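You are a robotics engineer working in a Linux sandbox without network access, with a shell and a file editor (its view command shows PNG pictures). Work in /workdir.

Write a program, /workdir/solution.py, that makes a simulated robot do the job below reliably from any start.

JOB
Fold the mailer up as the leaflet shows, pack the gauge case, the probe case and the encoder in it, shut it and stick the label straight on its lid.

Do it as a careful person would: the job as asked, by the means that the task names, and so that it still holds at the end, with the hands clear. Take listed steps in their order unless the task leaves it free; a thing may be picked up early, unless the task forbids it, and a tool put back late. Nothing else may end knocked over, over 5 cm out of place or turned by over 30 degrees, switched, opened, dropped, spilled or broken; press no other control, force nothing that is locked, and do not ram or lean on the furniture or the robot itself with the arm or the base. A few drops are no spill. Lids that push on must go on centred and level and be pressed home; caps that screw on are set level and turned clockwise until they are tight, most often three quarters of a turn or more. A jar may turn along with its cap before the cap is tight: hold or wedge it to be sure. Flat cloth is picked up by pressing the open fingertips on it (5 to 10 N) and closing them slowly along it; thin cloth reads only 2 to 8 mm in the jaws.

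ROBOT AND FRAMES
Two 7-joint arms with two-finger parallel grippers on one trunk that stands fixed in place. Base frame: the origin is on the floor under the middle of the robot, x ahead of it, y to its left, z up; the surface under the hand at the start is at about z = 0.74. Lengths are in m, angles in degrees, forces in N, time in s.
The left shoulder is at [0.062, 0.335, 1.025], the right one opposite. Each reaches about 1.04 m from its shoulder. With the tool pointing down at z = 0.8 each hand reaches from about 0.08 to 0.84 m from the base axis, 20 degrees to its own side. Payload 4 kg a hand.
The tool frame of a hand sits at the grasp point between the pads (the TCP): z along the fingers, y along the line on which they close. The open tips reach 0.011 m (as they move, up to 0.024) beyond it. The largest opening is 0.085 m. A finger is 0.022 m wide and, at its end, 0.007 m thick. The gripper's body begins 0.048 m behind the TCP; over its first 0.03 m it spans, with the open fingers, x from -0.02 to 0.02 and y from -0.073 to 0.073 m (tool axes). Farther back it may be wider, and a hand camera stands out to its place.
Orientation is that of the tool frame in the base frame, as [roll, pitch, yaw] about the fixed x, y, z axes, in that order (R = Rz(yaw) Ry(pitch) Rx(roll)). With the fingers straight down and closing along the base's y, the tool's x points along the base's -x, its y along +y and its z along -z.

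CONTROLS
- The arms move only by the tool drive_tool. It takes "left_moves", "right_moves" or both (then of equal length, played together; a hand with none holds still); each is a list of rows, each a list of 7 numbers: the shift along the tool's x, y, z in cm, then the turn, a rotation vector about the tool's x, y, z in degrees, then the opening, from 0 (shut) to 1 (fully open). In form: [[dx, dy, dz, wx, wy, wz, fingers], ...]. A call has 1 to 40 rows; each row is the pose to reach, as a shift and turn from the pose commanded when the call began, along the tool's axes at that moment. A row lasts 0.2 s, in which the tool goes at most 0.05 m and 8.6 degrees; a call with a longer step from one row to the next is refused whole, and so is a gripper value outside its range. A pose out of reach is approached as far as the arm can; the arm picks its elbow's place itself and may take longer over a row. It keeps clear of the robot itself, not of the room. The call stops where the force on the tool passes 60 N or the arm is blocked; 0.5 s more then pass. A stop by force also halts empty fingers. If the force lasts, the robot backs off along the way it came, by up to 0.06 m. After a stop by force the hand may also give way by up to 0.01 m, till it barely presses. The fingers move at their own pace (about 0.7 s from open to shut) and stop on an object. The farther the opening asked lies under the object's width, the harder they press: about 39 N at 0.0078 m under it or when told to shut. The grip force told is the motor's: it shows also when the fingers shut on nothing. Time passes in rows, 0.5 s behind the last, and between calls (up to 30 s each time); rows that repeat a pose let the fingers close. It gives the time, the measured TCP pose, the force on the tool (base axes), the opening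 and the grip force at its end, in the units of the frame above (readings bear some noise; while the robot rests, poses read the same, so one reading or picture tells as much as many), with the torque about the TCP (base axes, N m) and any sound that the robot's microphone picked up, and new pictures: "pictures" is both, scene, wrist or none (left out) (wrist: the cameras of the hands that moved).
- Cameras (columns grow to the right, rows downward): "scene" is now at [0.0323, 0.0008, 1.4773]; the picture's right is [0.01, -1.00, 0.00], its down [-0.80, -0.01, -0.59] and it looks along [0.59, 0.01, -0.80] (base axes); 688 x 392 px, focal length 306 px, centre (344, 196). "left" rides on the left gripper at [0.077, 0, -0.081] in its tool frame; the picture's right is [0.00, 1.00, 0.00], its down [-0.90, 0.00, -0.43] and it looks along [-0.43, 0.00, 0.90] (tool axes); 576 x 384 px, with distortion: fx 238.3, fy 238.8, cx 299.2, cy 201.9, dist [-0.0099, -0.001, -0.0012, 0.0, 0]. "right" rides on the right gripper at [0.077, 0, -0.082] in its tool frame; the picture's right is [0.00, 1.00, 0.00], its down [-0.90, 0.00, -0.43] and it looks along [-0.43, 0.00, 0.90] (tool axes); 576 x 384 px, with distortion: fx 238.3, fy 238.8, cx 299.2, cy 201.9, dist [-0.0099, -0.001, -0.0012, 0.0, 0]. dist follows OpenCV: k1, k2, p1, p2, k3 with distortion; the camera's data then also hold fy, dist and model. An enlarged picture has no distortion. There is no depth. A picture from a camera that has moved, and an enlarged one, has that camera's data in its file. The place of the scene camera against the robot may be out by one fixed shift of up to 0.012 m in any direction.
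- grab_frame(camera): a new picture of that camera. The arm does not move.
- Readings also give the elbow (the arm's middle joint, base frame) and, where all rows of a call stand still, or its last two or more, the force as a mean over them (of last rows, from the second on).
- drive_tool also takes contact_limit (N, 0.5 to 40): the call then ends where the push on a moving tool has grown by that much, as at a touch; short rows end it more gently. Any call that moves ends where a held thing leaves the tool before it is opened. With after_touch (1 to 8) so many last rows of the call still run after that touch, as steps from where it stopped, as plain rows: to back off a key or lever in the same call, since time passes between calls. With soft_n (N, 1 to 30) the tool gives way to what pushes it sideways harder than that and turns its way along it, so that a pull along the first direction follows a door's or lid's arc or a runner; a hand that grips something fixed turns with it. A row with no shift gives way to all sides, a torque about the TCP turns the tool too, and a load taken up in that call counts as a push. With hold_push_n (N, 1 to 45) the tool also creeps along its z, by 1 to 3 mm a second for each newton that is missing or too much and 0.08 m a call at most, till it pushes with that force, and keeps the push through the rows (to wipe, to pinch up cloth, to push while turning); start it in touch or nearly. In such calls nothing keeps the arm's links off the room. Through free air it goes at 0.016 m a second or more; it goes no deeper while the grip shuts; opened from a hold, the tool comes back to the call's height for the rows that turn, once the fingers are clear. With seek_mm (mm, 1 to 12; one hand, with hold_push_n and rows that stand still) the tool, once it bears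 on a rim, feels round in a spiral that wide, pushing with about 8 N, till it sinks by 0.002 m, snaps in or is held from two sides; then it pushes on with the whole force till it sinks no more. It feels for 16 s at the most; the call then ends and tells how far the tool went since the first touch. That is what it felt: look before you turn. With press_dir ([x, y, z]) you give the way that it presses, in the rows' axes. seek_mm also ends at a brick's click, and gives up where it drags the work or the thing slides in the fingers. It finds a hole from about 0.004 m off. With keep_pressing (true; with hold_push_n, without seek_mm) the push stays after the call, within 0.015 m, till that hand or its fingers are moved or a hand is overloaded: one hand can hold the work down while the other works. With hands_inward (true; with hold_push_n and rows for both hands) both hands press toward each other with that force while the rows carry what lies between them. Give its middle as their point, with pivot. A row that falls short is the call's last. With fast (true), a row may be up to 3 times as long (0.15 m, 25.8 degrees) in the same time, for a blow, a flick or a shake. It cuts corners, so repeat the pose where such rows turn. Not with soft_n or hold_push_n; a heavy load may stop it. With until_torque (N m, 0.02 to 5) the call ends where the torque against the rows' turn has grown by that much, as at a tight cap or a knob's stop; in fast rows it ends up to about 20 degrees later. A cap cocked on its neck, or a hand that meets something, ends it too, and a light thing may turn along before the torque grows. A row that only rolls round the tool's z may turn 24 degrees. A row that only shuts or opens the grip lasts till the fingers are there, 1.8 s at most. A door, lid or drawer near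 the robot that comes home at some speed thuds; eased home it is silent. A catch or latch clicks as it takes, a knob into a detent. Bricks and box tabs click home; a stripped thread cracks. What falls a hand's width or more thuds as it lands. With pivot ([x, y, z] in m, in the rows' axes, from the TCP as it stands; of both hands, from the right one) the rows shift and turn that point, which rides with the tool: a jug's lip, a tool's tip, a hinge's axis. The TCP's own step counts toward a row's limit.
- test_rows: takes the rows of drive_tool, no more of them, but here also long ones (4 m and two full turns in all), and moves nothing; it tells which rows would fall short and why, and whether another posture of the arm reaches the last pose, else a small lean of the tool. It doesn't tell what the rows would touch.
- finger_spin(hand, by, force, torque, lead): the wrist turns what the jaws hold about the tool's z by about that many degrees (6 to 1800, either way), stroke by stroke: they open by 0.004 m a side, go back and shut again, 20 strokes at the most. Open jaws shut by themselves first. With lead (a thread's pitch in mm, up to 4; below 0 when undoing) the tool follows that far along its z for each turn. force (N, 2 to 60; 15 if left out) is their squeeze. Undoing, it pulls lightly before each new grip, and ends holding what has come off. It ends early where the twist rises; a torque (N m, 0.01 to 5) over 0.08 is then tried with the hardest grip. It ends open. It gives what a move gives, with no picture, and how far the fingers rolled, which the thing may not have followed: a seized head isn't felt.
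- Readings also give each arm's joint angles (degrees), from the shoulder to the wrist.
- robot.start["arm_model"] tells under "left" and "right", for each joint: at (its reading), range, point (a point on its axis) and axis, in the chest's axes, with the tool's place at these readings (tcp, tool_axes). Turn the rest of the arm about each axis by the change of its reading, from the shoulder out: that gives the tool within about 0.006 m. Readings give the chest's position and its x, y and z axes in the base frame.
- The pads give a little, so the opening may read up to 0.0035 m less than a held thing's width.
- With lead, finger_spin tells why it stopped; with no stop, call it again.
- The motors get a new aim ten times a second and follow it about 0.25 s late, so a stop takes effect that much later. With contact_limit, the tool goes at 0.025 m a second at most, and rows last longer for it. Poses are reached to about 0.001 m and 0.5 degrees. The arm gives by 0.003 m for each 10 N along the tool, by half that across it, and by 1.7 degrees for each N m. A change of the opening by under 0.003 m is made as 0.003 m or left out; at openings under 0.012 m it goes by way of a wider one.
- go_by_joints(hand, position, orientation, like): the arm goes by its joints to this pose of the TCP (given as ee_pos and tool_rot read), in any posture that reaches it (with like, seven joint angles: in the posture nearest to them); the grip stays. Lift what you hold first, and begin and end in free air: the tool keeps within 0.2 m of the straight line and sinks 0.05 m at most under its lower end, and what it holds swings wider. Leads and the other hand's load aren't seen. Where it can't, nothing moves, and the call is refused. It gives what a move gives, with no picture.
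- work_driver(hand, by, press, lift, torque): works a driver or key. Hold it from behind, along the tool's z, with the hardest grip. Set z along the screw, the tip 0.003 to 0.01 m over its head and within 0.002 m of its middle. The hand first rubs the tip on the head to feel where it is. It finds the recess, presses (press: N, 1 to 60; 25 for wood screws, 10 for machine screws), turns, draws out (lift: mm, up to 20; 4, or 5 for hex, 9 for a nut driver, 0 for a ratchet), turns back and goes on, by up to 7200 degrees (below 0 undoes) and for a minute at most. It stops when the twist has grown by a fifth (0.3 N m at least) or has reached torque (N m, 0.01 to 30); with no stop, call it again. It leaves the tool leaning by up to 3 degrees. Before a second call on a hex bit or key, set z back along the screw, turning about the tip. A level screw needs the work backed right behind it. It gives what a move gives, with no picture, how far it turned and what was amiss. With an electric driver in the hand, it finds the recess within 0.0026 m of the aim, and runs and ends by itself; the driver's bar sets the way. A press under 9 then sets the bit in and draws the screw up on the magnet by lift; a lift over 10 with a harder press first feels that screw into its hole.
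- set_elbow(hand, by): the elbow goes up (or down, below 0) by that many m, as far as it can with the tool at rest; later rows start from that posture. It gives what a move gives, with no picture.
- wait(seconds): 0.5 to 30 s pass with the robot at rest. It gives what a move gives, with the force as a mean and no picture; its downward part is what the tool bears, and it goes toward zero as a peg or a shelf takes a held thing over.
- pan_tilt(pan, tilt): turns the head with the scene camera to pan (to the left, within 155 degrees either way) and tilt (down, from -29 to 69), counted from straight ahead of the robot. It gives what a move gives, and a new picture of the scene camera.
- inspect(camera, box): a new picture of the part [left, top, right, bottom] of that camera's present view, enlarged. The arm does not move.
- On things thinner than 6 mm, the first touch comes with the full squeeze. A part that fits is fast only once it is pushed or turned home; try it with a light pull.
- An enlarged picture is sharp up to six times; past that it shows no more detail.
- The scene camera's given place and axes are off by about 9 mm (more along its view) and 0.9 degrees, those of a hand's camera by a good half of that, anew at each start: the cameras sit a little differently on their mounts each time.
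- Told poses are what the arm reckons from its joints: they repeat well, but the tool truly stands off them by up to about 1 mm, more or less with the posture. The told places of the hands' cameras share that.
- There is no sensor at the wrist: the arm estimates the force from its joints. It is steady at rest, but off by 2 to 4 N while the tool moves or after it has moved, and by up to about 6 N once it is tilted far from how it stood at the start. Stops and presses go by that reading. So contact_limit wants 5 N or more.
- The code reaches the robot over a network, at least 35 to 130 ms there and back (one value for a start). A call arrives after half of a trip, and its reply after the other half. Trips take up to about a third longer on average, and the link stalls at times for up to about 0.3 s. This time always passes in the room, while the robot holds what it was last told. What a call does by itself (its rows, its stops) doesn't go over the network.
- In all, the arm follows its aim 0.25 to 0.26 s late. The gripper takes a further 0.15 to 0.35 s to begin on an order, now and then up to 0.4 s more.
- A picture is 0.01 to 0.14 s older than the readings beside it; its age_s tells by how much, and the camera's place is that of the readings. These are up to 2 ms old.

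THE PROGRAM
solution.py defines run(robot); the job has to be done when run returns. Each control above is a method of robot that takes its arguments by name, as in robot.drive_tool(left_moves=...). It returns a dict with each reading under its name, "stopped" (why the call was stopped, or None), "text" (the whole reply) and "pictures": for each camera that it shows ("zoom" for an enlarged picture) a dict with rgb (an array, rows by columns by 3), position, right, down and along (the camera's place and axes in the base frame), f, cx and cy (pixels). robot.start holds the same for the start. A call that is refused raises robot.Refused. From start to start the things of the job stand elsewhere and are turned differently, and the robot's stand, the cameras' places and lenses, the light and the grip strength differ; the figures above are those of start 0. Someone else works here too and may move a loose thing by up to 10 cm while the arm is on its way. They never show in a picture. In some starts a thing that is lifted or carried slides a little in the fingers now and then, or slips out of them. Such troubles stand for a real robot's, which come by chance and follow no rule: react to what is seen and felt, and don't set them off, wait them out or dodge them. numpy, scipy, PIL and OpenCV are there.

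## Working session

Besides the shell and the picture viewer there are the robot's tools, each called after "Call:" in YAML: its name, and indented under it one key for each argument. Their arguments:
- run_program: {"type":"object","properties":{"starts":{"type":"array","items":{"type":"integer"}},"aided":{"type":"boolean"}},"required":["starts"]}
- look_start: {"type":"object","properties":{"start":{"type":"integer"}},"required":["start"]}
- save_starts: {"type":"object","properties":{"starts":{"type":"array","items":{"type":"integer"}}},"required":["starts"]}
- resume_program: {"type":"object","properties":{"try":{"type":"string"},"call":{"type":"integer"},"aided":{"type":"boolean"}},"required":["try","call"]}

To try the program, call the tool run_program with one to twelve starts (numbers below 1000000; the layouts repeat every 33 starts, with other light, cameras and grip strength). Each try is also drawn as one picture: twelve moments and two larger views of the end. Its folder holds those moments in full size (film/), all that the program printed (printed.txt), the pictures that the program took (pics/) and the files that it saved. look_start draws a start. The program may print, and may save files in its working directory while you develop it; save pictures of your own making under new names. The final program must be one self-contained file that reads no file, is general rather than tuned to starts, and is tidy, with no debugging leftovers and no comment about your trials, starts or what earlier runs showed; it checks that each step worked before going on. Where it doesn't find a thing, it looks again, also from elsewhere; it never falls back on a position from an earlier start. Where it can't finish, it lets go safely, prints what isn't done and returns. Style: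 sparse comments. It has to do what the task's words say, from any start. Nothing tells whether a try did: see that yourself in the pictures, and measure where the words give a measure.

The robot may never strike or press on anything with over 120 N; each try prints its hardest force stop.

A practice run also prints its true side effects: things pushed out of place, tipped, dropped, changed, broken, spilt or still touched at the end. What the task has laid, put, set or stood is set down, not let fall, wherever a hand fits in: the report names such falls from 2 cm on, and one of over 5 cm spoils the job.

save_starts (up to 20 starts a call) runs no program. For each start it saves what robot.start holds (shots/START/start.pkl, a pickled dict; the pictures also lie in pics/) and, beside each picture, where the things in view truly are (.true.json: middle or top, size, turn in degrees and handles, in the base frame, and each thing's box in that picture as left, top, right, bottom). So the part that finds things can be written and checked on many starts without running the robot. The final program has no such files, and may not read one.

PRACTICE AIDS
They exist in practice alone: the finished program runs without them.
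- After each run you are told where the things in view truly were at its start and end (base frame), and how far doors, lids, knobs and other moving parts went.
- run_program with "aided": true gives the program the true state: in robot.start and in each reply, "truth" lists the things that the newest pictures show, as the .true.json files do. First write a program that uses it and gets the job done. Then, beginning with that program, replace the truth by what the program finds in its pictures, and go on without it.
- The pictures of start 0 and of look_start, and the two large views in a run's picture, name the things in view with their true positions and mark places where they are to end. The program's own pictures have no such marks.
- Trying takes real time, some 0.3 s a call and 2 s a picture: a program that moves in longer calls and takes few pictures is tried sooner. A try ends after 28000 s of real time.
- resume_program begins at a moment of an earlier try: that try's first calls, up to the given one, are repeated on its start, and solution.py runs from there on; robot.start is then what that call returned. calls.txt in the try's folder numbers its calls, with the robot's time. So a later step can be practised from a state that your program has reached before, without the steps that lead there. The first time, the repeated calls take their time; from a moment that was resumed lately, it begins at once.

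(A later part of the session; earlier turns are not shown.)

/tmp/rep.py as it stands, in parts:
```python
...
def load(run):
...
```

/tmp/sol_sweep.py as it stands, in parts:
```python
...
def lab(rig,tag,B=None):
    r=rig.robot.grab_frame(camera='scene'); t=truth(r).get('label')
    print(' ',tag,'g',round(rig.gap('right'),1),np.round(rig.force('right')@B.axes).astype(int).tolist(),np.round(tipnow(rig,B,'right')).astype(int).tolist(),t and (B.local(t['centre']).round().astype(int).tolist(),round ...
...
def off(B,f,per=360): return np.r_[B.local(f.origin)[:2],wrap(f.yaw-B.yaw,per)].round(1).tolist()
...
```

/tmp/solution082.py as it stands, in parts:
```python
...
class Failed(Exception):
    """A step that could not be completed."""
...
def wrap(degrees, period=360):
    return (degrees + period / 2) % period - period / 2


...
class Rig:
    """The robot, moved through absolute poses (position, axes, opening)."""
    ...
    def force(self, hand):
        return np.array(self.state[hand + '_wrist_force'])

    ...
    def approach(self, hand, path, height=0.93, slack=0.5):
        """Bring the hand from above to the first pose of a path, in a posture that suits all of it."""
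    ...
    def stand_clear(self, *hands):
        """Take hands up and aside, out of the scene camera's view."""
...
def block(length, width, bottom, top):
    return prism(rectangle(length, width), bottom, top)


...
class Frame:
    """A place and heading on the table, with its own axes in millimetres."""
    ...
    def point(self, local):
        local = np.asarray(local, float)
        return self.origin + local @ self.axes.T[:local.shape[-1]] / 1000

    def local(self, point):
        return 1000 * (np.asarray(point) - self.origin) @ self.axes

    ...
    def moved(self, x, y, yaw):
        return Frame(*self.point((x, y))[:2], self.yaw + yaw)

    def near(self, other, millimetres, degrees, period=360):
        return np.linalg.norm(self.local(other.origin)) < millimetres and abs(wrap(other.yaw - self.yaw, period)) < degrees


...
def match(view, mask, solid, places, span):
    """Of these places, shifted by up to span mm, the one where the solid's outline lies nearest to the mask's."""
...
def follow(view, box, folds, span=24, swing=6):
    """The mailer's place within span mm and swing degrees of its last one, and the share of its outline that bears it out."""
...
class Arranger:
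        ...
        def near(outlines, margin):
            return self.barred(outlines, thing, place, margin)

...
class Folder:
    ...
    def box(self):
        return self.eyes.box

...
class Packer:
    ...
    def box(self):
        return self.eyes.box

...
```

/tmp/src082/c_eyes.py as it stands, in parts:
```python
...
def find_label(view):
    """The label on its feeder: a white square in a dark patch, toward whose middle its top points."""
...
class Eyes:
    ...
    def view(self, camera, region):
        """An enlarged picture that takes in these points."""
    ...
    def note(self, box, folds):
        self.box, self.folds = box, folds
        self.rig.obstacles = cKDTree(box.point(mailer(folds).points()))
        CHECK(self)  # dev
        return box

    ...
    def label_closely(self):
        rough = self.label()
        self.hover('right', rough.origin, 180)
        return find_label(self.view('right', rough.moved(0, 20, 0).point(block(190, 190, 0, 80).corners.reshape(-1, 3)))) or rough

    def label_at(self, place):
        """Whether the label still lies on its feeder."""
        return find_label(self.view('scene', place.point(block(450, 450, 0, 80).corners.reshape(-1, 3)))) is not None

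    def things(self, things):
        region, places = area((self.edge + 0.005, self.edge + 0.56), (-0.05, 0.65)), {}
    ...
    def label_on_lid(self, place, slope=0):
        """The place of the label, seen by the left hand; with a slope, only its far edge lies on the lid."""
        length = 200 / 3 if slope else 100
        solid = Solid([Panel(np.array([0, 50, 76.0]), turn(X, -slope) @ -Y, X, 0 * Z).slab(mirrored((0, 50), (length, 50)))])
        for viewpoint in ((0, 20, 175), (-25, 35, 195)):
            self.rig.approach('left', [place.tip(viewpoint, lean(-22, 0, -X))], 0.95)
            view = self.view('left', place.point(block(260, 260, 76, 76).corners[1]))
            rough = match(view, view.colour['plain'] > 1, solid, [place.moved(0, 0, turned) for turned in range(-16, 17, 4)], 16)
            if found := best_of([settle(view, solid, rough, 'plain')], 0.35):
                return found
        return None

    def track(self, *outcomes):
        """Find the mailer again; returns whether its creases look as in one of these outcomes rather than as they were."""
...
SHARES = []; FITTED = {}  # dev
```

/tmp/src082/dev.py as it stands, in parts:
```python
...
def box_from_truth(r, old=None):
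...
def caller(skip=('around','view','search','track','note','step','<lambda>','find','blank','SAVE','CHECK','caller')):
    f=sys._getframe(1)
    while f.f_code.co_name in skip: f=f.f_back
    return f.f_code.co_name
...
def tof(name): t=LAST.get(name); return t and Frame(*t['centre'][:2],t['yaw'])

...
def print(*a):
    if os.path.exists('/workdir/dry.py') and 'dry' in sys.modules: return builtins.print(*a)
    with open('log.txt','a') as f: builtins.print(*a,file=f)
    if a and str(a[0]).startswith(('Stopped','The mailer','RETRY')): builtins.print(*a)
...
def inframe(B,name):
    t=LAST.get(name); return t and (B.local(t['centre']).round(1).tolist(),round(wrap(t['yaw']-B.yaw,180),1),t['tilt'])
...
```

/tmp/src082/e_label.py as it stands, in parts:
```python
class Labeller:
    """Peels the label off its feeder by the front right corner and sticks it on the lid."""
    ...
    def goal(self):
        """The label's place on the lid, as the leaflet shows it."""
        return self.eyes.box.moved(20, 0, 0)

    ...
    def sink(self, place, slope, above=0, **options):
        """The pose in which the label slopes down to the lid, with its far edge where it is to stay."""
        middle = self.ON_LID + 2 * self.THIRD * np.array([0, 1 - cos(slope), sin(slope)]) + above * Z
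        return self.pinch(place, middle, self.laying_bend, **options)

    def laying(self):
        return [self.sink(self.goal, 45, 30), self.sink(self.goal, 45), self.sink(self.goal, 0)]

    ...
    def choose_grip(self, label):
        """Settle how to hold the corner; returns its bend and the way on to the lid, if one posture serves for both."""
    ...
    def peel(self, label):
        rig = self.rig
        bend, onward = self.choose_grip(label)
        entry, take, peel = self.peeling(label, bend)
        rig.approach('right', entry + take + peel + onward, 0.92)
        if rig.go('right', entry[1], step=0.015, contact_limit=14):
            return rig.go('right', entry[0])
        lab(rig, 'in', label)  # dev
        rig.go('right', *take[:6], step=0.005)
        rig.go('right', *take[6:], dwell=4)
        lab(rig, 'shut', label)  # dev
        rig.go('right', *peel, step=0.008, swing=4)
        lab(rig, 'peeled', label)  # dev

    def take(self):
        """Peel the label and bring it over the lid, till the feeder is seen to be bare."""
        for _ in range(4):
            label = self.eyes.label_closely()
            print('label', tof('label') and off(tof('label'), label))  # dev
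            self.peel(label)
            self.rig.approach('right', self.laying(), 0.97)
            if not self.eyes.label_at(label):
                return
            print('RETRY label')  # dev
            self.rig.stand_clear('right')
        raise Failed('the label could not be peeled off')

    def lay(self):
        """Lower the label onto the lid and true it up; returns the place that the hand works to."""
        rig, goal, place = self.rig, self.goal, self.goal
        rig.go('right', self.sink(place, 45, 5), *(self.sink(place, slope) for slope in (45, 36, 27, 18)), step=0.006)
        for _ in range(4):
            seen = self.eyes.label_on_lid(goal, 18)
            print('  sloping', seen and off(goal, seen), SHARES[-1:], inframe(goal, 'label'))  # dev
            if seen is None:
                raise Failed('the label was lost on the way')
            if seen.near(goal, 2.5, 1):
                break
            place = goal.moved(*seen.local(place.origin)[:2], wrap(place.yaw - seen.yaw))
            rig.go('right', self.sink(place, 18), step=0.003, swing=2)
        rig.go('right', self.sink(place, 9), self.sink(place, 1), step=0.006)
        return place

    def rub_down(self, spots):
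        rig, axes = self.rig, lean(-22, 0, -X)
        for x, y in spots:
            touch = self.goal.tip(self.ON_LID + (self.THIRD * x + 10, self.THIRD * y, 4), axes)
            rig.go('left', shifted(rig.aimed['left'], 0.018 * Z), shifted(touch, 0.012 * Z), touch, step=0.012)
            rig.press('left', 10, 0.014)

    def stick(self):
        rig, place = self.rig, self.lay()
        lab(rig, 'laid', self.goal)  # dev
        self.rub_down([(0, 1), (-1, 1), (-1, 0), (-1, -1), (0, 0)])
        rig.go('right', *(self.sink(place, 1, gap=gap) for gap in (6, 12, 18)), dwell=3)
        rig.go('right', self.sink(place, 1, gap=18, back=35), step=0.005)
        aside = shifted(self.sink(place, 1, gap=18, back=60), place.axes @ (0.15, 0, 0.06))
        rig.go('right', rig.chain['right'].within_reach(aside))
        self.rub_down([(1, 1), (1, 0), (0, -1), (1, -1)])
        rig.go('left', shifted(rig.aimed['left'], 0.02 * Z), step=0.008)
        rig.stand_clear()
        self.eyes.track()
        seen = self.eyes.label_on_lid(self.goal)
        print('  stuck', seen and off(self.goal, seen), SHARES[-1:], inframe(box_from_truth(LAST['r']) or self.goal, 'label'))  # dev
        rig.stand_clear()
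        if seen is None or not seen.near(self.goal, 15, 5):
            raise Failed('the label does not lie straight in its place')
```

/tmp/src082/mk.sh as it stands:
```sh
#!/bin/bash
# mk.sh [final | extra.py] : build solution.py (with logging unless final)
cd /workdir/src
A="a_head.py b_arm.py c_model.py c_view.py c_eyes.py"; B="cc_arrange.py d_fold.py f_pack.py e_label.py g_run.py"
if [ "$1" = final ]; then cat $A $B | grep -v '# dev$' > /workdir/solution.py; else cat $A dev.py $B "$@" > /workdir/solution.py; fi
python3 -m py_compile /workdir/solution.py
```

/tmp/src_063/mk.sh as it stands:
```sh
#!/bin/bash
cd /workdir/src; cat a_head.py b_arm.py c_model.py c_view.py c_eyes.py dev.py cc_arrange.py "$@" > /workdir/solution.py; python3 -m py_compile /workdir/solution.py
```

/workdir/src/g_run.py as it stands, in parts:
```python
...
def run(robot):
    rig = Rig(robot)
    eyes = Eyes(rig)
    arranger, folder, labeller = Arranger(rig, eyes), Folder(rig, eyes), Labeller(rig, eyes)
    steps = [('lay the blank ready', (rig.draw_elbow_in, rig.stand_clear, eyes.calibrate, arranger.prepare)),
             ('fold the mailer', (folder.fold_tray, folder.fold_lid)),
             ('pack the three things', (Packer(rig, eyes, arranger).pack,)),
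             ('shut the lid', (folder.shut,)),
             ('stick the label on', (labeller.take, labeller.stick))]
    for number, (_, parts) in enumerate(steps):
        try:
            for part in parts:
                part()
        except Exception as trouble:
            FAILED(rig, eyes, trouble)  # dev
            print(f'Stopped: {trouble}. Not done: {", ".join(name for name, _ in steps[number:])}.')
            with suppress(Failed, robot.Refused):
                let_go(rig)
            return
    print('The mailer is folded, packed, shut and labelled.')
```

```bash
cd /workdir; cat > /tmp/rep2.py <<'EOF'
import sys; sys.path.insert(0,'/tmp'); from rep import *
for run in sys.argv[1:]:
    P,E,V=load(run); sc=[n for n in P if P[n]['cam']=='scene']; B=S.follow(V(sc[-1]),S.Frame(.47,.04,-90),SHUT,60,10)[0]; B=S.follow(V(sc[-1]),B,SHUT)[0]
    b0=S.follow(V(sc[-4]),B,SHUT)[0]; out=[run[-3:],'shut',off(B,b0)]
    for n in [n for n in P if P[n]['cam']=='left' and sc[-2]<n<sc[-1]]:
        b,sh=S.follow(V(n),b0,SHUT); f,s2=lab(V(n),b0.moved(20,0,0),18); out+=['| box',off(B,b),round(sh,2),'lab',off(B.moved(20,0,0),f)]
    n=max(P); f,s2=lab(V(n),B.moved(20,0,0),0); b,sh=S.follow(V(n),B,SHUT); out+=['| end',off(B,b),off(B.moved(20,0,0),f)]
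    print(*out,flush=True)
EOF
(python3 /tmp/rep2.py $(cd runs; ls -d 081_*) > /tmp/a.txt 2>&1 &); python3 /tmp/rep2.py $(cd runs; ls -d 082_*) > /tmp/b.txt 2>&1; sleep 8; cat /tmp/a.txt /tmp/b.txt | sed 's/, /,/g; s/\.0\b//g'
```

```text
100 shut [-0.3,1.7,0.7] | box [-0.2,-1.7,0.8] 0.87 lab [-3.6,1.8,0.2] | box [-0.3,-1.7,0.7] 0.87 lab [-0.8,1.9,0.9] | end [-0.1,-2.1,1] [1.3,0.2,0.7]
101 shut [-0.9,0.5,0.1] | box [-1.1,-0.7,0.7] 0.69 lab [-1.8,0,-0.1] | end [-1.4,-1.3,0.5] [-0.9,-0.5,-0.7]
102 shut [-1,2.4,-0.5] | box [-2.3,3.8,-0.6] 0.77 lab [-0.5,4.5,-0.5] | end [0.1,3.6,-0] [2,4.8,-1]
103 shut [-1.4,1.8,0.3] | box [-2.1,-0.6,-0.2] 0.7 lab [-2.3,0.8,0.5] | end [-0.8,-0.4,0.2] [-0.7,0.2,-0.6]
104 shut [0.2,1.6,0.9] | box [-1,1.8,1.3] 0.6 lab [-3.7,5.6,1.5] | box [-1.1,1.9,1.3] 0.65 lab [-0.3,2.5,1] | end [-0.6,3,-0.2] [1.3,2.4,-0.9]
105 shut [24.7,-0.9,0.8] | box [36.8,-0.1,1.1] 0.85 lab [34.5,2.1,1] | box [37,-0,0.9] 0.85 lab [36.5,-0.4,0.9] | end [-0.2,-0.4,-0.2] [16.1,-1.3,0.2]
106 shut [-0.1,1.7,1.1] | box [-2.4,2.6,0.6] 0.65 lab [-1.3,4.8,1.3] | box [-2.7,1.5,1.3] 0.64 lab [-1.1,2.3,0.9] | end [-2.6,2.3,0.1] [0.1,1.5,-0.6]
107 shut [-0.2,1.3,-0.1] | box [-0.3,-0.4,-0.1] 0.81 lab [-1.3,3.1,-2.1] | box [-0.7,-0.5,0.1] 0.83 lab [-0.5,2.3,-0.7] | end [-1,0.2,-0.1] [2.3,1.2,-0.8]
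108 shut [-1.4,2.3,0.2] | box [-2.5,1.3,0.6] 0.74 lab [-1.1,0.5,0.4] | end [-2,0.7,0.3] [-0.6,-0.3,-0.6]
109 shut [0,2.6,0.3] | box [-3,-0.8,0.4] 0.79 lab [-3.7,0.8,-0.1] | box [-3,-1.2,0.5] 0.65 lab [-0.4,2.5,-0] | end [-2.7,-1.1,0.4] [2.6,1.2,-0.6]
110 shut [0.2,1.3,-0.1] | box [-0.7,1.2,0.3] 0.86 lab [-3.7,3.8,-0.3] | box [-1,1.3,0.1] 0.85 lab [-0.4,1.9,-0.2] | end [-0.7,1.4,-0] [1.3,0.6,-0.5]
210 shut [-1.6,0.1,0.2] | box [-2.4,-1.8,0.4] 0.83 lab [-3.5,-1.6,-0.1] | box [-3,-1.6,0.5] 0.84 lab [-1.5,0.6,-0.1] | end [-2.5,-1.7,0.2] [-0.9,-1,-0.5]
211 shut [-0.1,-9.9,-0.1] | box [-1.5,-2.5,-0.1] 0.77 lab [-0,-13.1,0.9] | box [-2.5,-2.9,0] 0.68 lab [-0.6,-10.4,-0.1] | end [-1.7,-0.8,0.3] [0.2,-7.3,-1.5]
212 shut [-0.1,-0,1.2] | box [-0.9,-0.8,1.6] 0.72 lab [-0.4,3.1,1.5] | box [-0.7,-0.8,1.5] 0.7 lab [0.4,-0.2,1.4] | end [-0.6,-0.9,0.2] [0.9,-0.6,-0.6]
213 shut [-0.5,-0.3,-0] | box [-3.8,-0.3,-0.2] 0.64 lab [-0.9,0.3,-0.2] | end [-2.1,-0.6,0.3] [0.4,0.1,-0.7]
214 shut [0.3,1.1,0.9] | box [-0.7,1.1,1.2] 0.85 lab [-3.1,3.5,0.8] | box [-0.8,1.1,1.1] 0.84 lab [0.5,2.1,0.6] | end [-1,1.3,0.9] [1.7,1.6,-0.2]
215 shut [-0.6,1.3,-0.1] | box [-0.7,0.7,-0.2] 0.7 lab [-1.3,2.4,0.2] | end [-0.4,0.5,-0] [0.6,2.6,-0.3]
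216 shut [-1.2,1,0.3] | box [-4.6,-0.5,0.3] 0.82 lab [-3.9,-0.1,-0.2] | box [-4.5,-0.5,0.3] 0.84 lab [-1.7,1.5,0.1] | end [-3.4,0.3,-0.1] [-0.3,0.9,-0.5]
217 shut [-1.8,3.3,0.4] | box [-2.6,-6,1.1] 0.39 lab [-1.8,7,0.2] | box [0.9,-3,4.8] 0.33 lab [-1.4,3.7,0.1] | end [-2.6,1.7,0.2] [-2.3,1.2,-0.6]
218 shut [0.2,2.5,0.1] | box [-1,0.9,0.3] 0.85 lab [-2.3,1.3,-0.1] | end [-0.3,0.7,-0.1] [-0.4,0.6,-0.9]
219 shut [-0,-0.9,1.5] | box [-1.9,-0.7,1.9] 0.7 lab [-0.3,2.3,1.7] | box [-2.5,0.4,1.1] 0.64 lab [-0.4,0.1,1.6] | end [-1.6,1,-0.4] [0.5,0.2,-0.8]
220 shut [0.2,-0,0.3] | box [-1,-1.2,0.3] 0.76 lab [-1.9,0.2,0.9] | end [-1.4,-1.2,0.3] [-1.8,0.2,-0.1]
```

```bash
cd /workdir/src; python3 - <<'EOF'
import sys,re; sys.path.insert(0,'/tmp'); from sub import sub
s=open('e_label.py').read()
a=s.index('    def take(self):'); b=s.index('    def rub_down(')
s=s[:a]+'''    def lay(self):
        """Lower the label onto the lid and true it up; returns the place that the hand works to, or None if it came empty."""
        rig, eyes = self.rig, self.eyes
        eyes.track()
        place = self.goal
        rig.approach('right', self.laying(), 0.97)
        rig.go('right', self.sink(place, 45, 5), *(self.sink(place, slope) for slope in (45, 36, 27, 18)), step=0.006)
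        seen = eyes.label_on_lid(self.goal, 18)
        print('  sloping', seen and off(self.goal, seen), SHARES[-1:], inframe(self.goal, 'label'), off(place, self.goal))  # dev
        if seen is None:
            return None
        for _ in range(3):
            if seen is None or seen.near(self.goal, 2.5, 1):
                break
            place = self.goal.moved(*seen.local(place.origin)[:2], wrap(place.yaw - seen.yaw))
            rig.go('right', self.sink(place, 18), step=0.003, swing=2)
            seen = eyes.label_on_lid(self.goal, 18)
            print('  sloping', seen and off(self.goal, seen), SHARES[-1:], inframe(self.goal, 'label'))  # dev
        rig.go('right', self.sink(place, 9), self.sink(place, 1), step=0.006)
        return place

'''+s[b:]
s=s.replace('''    def stick(self):
        rig, place = self.rig, self.lay()
''','''    def stick(self, place):
        rig = self.rig
''')
s+='''
    def apply(self):
        for _ in range(4):
            label = self.eyes.label_closely()
            print('label', tof('label') and off(tof('label'), label))  # dev
            self.peel(label)
            if place := self.lay():
                return self.stick(place)
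            print('RETRY label')  # dev
            self.rig.stand_clear()
        raise Failed('the label could not be peeled off')
'''
s=s.replace('''            label = self.eyes.label_closely()
            print('label', tof('label') and off(tof('label'), label))  # dev
            self.peel(label)
''','''            self.peel(self.eyes.label_closely())
''').replace('''        bend, onward = self.choose_grip(label)
''','''        print('label', tof('label') and off(tof('label'), label))  # dev
        bend, onward = self.choose_grip(label)
''')
open('e_label.py','w').write(s)
sub('g_run.py','(labeller.take, labeller.stick)','(labeller.apply,)')
sub('c_eyes.py','''    def label_at(self, place):
        """Whether the label still lies on its feeder."""
        return find_label(self.view('scene', place.point(block(450, 450, 0, 80).corners.reshape(-1, 3)))) is not None

''','')
sub('c_eyes.py','''            rough = match(view, view.colour['plain'] > 1,''','''            box, share = follow(view, self.box, self.folds)
            if share > 0.6 and not box.near(self.box, 5.5, 2):
                self.note(box, self.folds)
            rough = match(view, view.colour['plain'] > 1,''')
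EOF
cat > /tmp/x4.py <<'EOF'


_peel = Labeller.peel
def peel(self, label, done=[]):
    if not done and abs(label.origin[0] - .579) < .02 and abs(label.origin[1] + .357) < .02:
        done.append(1); label = label.moved(0, -45, 0)
    return _peel(self, label)
Labeller.peel = peel
_sink = Rig.go
def go(self, hand, *path, **k):
    if caller(('go',)) == 'lay' and len(path) == 5:
        for pose in path:
            B = box_from_truth(self.robot.grab_frame(camera='scene')); print('   box', B and (B.origin[:2].round(4), round(B.yaw, 1)), np.round(self.force('right')))
            r = _sink(self, hand, pose, **k)
        return r
    return _sink(self, hand, *path, **k)
Rig.go = go
EOF
./mk.sh /tmp/x4.py
```

```text
(no output)
```

Call:
run_program:
  starts: [211,214]
  aided: true

```text
start 211: the program ran to its end; ended at 1080 s after 472 calls; force stops 0; side effects: none; picture: runs/083_start211/film.png
truly, at the start (base frame, m): mailer middle [0.475, -0.005, 0.741], turned -64.0 degrees; gauge case middle [0.446, 0.477, 0.748], turned 77.0 degrees; mailer inside top [0.479, -0.004, 0.743], turned -64.0 degrees; probe case middle [0.63, 0.446, 0.748], turned 21.0 degrees; encoder middle [0.692, 0.287, 0.748], turned 3.0 degrees; label middle [0.585, -0.401, 0.815], turned -53.0 degrees; mailer right outer wall middle [0.54, -0.136, 0.741], turned to -0.0 degrees (shut 90.0, open 0.0); mailer right wall top middle [0.558, -0.173, 0.741], turned to 0.0 degrees (shut 90.0, open 0.0); mailer right inner wall middle [0.576, -0.209, 0.741], turned to 0.0 degrees (shut 90.0, open 0.0); mailer right front ear middle [0.443, -0.172, 0.741], turned to -0.0 degrees (shut 90.0, open 0.0); mailer right back ear middle [0.627, -0.081, 0.741], turned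 to 0.0 degrees (shut 90.0, open 0.0); mailer front wall middle [0.382, -0.051, 0.741], turned to 0.0 degrees (shut 90.0, open 0.0); mailer back wall middle [0.569, 0.041, 0.741], turned to -0.0 degrees (shut 90.0, open 0.0); label feeder middle [0.612, -0.381, 0.777], turned -53.0 degrees; mailer left lid wing middle [0.605, 0.199, 0.741], turned to 0.0 degrees (shut 90.0, open 0.0); mailer left back ear middle [0.507, 0.161, 0.741], turned to 0.0 degrees (shut 90.0, open 0.0)
truly, at the end (base frame, m): label middle [0.449, 0.014, 0.816], turned -89.0 degrees; mailer left wall top middle [0.45, 0.141, 0.817], turned to 89.9 degrees (shut 90.0, open 0.0); label feeder middle [0.612, -0.381, 0.777], turned -53.0 degrees; mailer left inner wall middle [0.451, 0.137, 0.78], turned to 89.5 degrees (shut 90.0, open 0.0); mailer right wall top middle [0.454, -0.069, 0.816], turned to 90.7 degrees (shut 90.0, open 0.0); mailer right outer wall middle [0.455, -0.073, 0.779], turned to 89.6 degrees (shut 90.0, open 0.0); mailer lid middle [0.453, 0.036, 0.814], turned to 91.3 degrees (shut 90.0, open 0.0); mailer right inner wall middle [0.454, -0.066, 0.779], turned to 88.7 degrees (shut 90.0, open 0.0)
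truly, parts that move: mailer right outer wall turns from 90 (shut) to 0 (open) degrees: -0 at the start, -0 to 90.3 on the way, 89.6 at the end; mailer right wall top turns from 90 (shut) to 0 (open) degrees: 0 at the start, 0 to 93.5 on the way, 90.7 at the end; mailer right inner wall turns from 90 (shut) to 0 (open) degrees: 0 at the start, -0.1 to 122.7 on the way, 88.7 at the end; mailer right front ear turns from 90 (shut) to 0 (open) degrees: -0 at the start, -77.9 to 168.7 on the way, 89.6 at the end; mailer right back ear turns from 90 (shut) to 0 (open) degrees: 0 at the start, -78.8 to 165.4 on the way, 89.6 at the end; mailer front wall turns from 90 (shut) to 0 (open) degrees: 0 at the start, -0.2 to 161.5 on the way, 89.4 at the end; mailer back wall turns from 90 (shut) to 0 (open) degrees: -0 at the start, -0 to 161.9 on the way, 90.7 at the end; mailer left lid wing turns from 90 (shut) to 0 (open) degrees: 0 at the start, -0.4 to 172 on the way, 93.4 at the end
The mailer is folded, packed, shut and labelled.

start 214: the program ran to its end; ended at 1058 s after 487 calls; force stops 0; side effects: none; picture: runs/083_start214/film.png
truly, at the start (base frame, m): mailer middle [0.508, -0.052, 0.741], turned -117.0 degrees; gauge case middle [0.612, 0.352, 0.748], turned 144.0 degrees; mailer inside top [0.511, -0.054, 0.743], turned -117.0 degrees; probe case middle [0.749, 0.152, 0.748], turned 126.0 degrees; encoder middle [0.493, 0.232, 0.748], turned 138.0 degrees; label middle [0.579, -0.357, 0.815], turned -126.0 degrees; mailer right outer wall middle [0.442, -0.183, 0.741], turned to -0.0 degrees (shut 90.0, open 0.0); mailer right wall top middle [0.424, -0.219, 0.741], turned to 0.0 degrees (shut 90.0, open 0.0); mailer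 right front ear middle [0.355, -0.127, 0.741], turned to -0.0 degrees (shut 90.0, open 0.0); mailer left front ear middle [0.476, 0.115, 0.741], turned to -0.0 degrees (shut 90.0, open 0.0); mailer right inner wall middle [0.406, -0.255, 0.741], turned to 0.0 degrees (shut 90.0, open 0.0); mailer left inner wall middle [0.609, 0.151, 0.741], turned to 0.0 degrees (shut 90.0, open 0.0); mailer right back ear middle [0.539, -0.219, 0.741], turned to 0.0 degrees (shut 90.0, open 0.0); mailer left wall top middle [0.591, 0.115, 0.741], turned to 0.0 degrees (shut 90.0, open 0.0); mailer front wall middle [0.415, -0.006, 0.741], turned to 0.0 degrees (shut 90.0, open 0.0); mailer left outer wall middle [0.573, 0.079, 0.741], turned to -0.0 degrees (shut 90.0, open 0.0)
truly, at the end (base frame, m): label middle [0.443, 0.025, 0.816], turned -91.0 degrees; mailer left wall top middle [0.45, 0.151, 0.817], turned to 89.6 degrees (shut 90.0, open 0.0); label feeder middle [0.605, -0.376, 0.777], turned -126.0 degrees; mailer left inner wall middle [0.45, 0.147, 0.78], turned to 89.8 degrees (shut 90.0, open 0.0); mailer right wall top middle [0.445, -0.06, 0.817], turned to 89.1 degrees (shut 90.0, open 0.0); mailer lid middle [0.448, 0.045, 0.814], turned to 91.0 degrees (shut 90.0, open 0.0); mailer right outer wall middle [0.445, -0.063, 0.779], turned to 89.6 degrees (shut 90.0, open 0.0); mailer right inner wall middle [0.445, -0.056, 0.78], turned to 90.4 degrees (shut 90.0, open 0.0); mailer front wall middle [0.381, 0.047, 0.779], turned to 89.3 degrees (shut 90.0, open 0.0)
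truly, parts that move: mailer right outer wall turns from 90 (shut) to 0 (open) degrees: -0 at the start, -0 to 90.3 on the way, 89.6 at the end; mailer right wall top turns from 90 (shut) to 0 (open) degrees: 0 at the start, 0 to 91.7 on the way, 89.1 at the end; mailer right front ear turns from 90 (shut) to 0 (open) degrees: -0 at the start, -77.4 to 170.8 on the way, 89.6 at the end; mailer left front ear turns from 90 (shut) to 0 (open) degrees: -0 at the start, -77.4 to 170.3 on the way, 89.6 at the end; mailer right inner wall turns from 90 (shut) to 0 (open) degrees: 0 at the start, -0.1 to 121 on the way, 90.4 at the end; mailer left inner wall turns from 90 (shut) to 0 (open) degrees: 0 at the start, -0.1 to 123.7 on the way, 89.8 at the end; mailer right back ear turns from 90 (shut) to 0 (open) degrees: 0 at the start, -78.8 to 165.8 on the way, 89.6 at the end; mailer left wall top turns from 90 (shut) to 0 (open) degrees: 0 at the start, 0 to 92.2 on the way, 89.6 at the end
RETRY label
The mailer is folded, packed, shut and labelled.
```

```bash
cd /workdir; ls; ls src; cat src/mk.sh; ./lg.sh 083 211 | tail -15; ./lg.sh 083 214 | tail -30
```

```text
__pycache__
dev
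dry.py
layouts.pkl
lg.sh
pics
runs
shots
sm.sh
solution.py
src
start0
sweep.py
a_head.py
b_arm.py
c_eyes.py
c_model.py
c_view.py
cc_arrange.py
d_fold.py
dev.py
e_label.py
f_pack.py
g_run.py
mk.sh
t1.py
t2.py
#!/bin/bash
# mk.sh [final | extra.py] : build solution.py (with logging unless final)
cd /workdir/src
A="a_head.py b_arm.py c_model.py c_view.py c_eyes.py"; B="cc_arrange.py d_fold.py f_pack.py e_label.py g_run.py"
if [ "$1" = final ]; then cat $A $B | grep -v '# dev$' > /workdir/solution.py; else cat $A dev.py $B "$@" > /workdir/solution.py; fi
python3 -m py_compile /workdir/solution.py
 > r ((2.1),30,-1,45,60,6) 
 in g 41.2 [1,0,-1] [32,-29,72] ([-1,0,75],0,0,[0.814,0.816])
 shut g 0.4 [3,0,3] [32,-28,88] ([-3,1,87],0,0,[0.814,0.84])
 peeled g 0.4 [3,-1,-1] [32,-28,196] ([1,-13,168],6,58,[0.863,0.952])
 71 lay [(0,0.57)] e[1.1,-2.6,-0.1] t1002 [0.452,0.036] -89 llw=94 lid=91 rlw=94 tf=89
 box (([0.4518,0.0356]),(-88.9)) [ 1. -2. 0.]
 box (([0.4518,0.036 ]),(-89)) [ 1. -0. -2.]
 box (([0.4518,0.036 ]),(-89)) [ 1. -2. -0.]
 box (([0.4518,0.036 ]),(-89)) [ 0. -3. 0.]
 box (([0.4518,0.036 ]),(-89)) [ 1. -2. -0.]
 sloping [-1.5,-0.9,0.4] [0.61] ([-0.5,2.4,101],(-0.1),20) [0,0,0]
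 laid g 0.4 [2,0,0] [33,-25,90] ([-1,-1,90],-360,1,[0.815,0.846])
 73 stick [(0,0.61)] e[1.7,-1.8,-0.1] t1073 [0.452,0.036] -89 llw=93 lid=91 rlw=94
 stuck [-0.6,-2.2,-0.5] [1] ([-0.1,-2,76],(-0.2),2)
The mailer is folded,packed,shut and labelled.
 lid angle 90 [((0.95),[-1,0.3,-0],[27895,27590,26808,25592])]
label [-0.2,-43.5,0.2]
 > r ((1),0,-1,45,45,6) 
 in g 40.4 [1,-2,1] [34,-23,68] ([0,43,75],0,0,[0.814,0.816])
 shut g 0 [-1,1,0] [34,-22,83] ([0,43,75],0,0,[0.814,0.816])
 peeled g 0 [1,0,-1] [33,-23,194] ([0,43,75],0,0,[0.814,0.816])
 72 lay [(0,0.52)] e[-0.2,-3,-0] t949 [0.447,0.046] -91 llw=93 lid=91 rlw=93 tf=89
 box (([0.4474,0.046 ]),(-90.8)) [ 0. -1. 1.]
 box (([0.4474,0.046 ]),(-90.8)) [-0. -0. 2.]
 box (([0.4474,0.046 ]),(-90.8)) [-1. -0. 2.]
 box (([0.4474,0.046 ]),(-90.8)) [-0. 1. 2.]
 box (([0.4474,0.046 ]),(-90.8)) [ 0. -1. 2.]
 sloping None [0.01] ([381.2,140.4,75],(-35.2),0) [0,0,0]
RETRY label
label [1,1.2,0.2]
 > r ((0.6),0,-1,45,45,6) 
 in g 40.4 [0,-2,1] [34,-24,69] ([-1,-1,75],0,0,[0.814,0.816])
 shut g 0.4 [0,-3,6] [33,-25,84] ([-3,1,87],0,0,[0.814,0.839])
 peeled g 0.4 [1,-1,-2] [33,-22,193] ([0,-13,168],5,57,[0.864,0.953])
 77 lay [(0,0.53)] e[-0.1,-3,0] t992 [0.447,0.046] -91 llw=93 lid=91 rlw=93
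 box (([0.4474,0.046 ]),(-90.8)) [-0. 1. 1.]
 box (([0.4474,0.046 ]),(-90.8)) [1. 1. 2.]
 box (([0.4474,0.046 ]),(-90.8)) [-0. 1. 2.]
 box (([0.4474,0.046 ]),(-90.8)) [1. 1. 2.]
 box (([0.4474,0.046 ]),(-90.8)) [1. 1. 2.]
 sloping [-1.7,0.3,-0.1] [0.57] ([1.2,0.9,98],(0.8),18) [0,0,0]
 laid g 0.4 [-1,0,2] [34,-25,84] ([0,-2,87],-360,2,[0.814,0.84])
 79 stick [(0,0.47)] e[-0.1,-2.7,-0.2] t1051 [0.448,0.045] -91 llw=93 lid=91 rlw=93
 stuck [-0.4,-1,-0.2] [0.99] ([0.6,-1.6,76],(0.7),2)
The mailer is folded,packed,shut and labelled.
```

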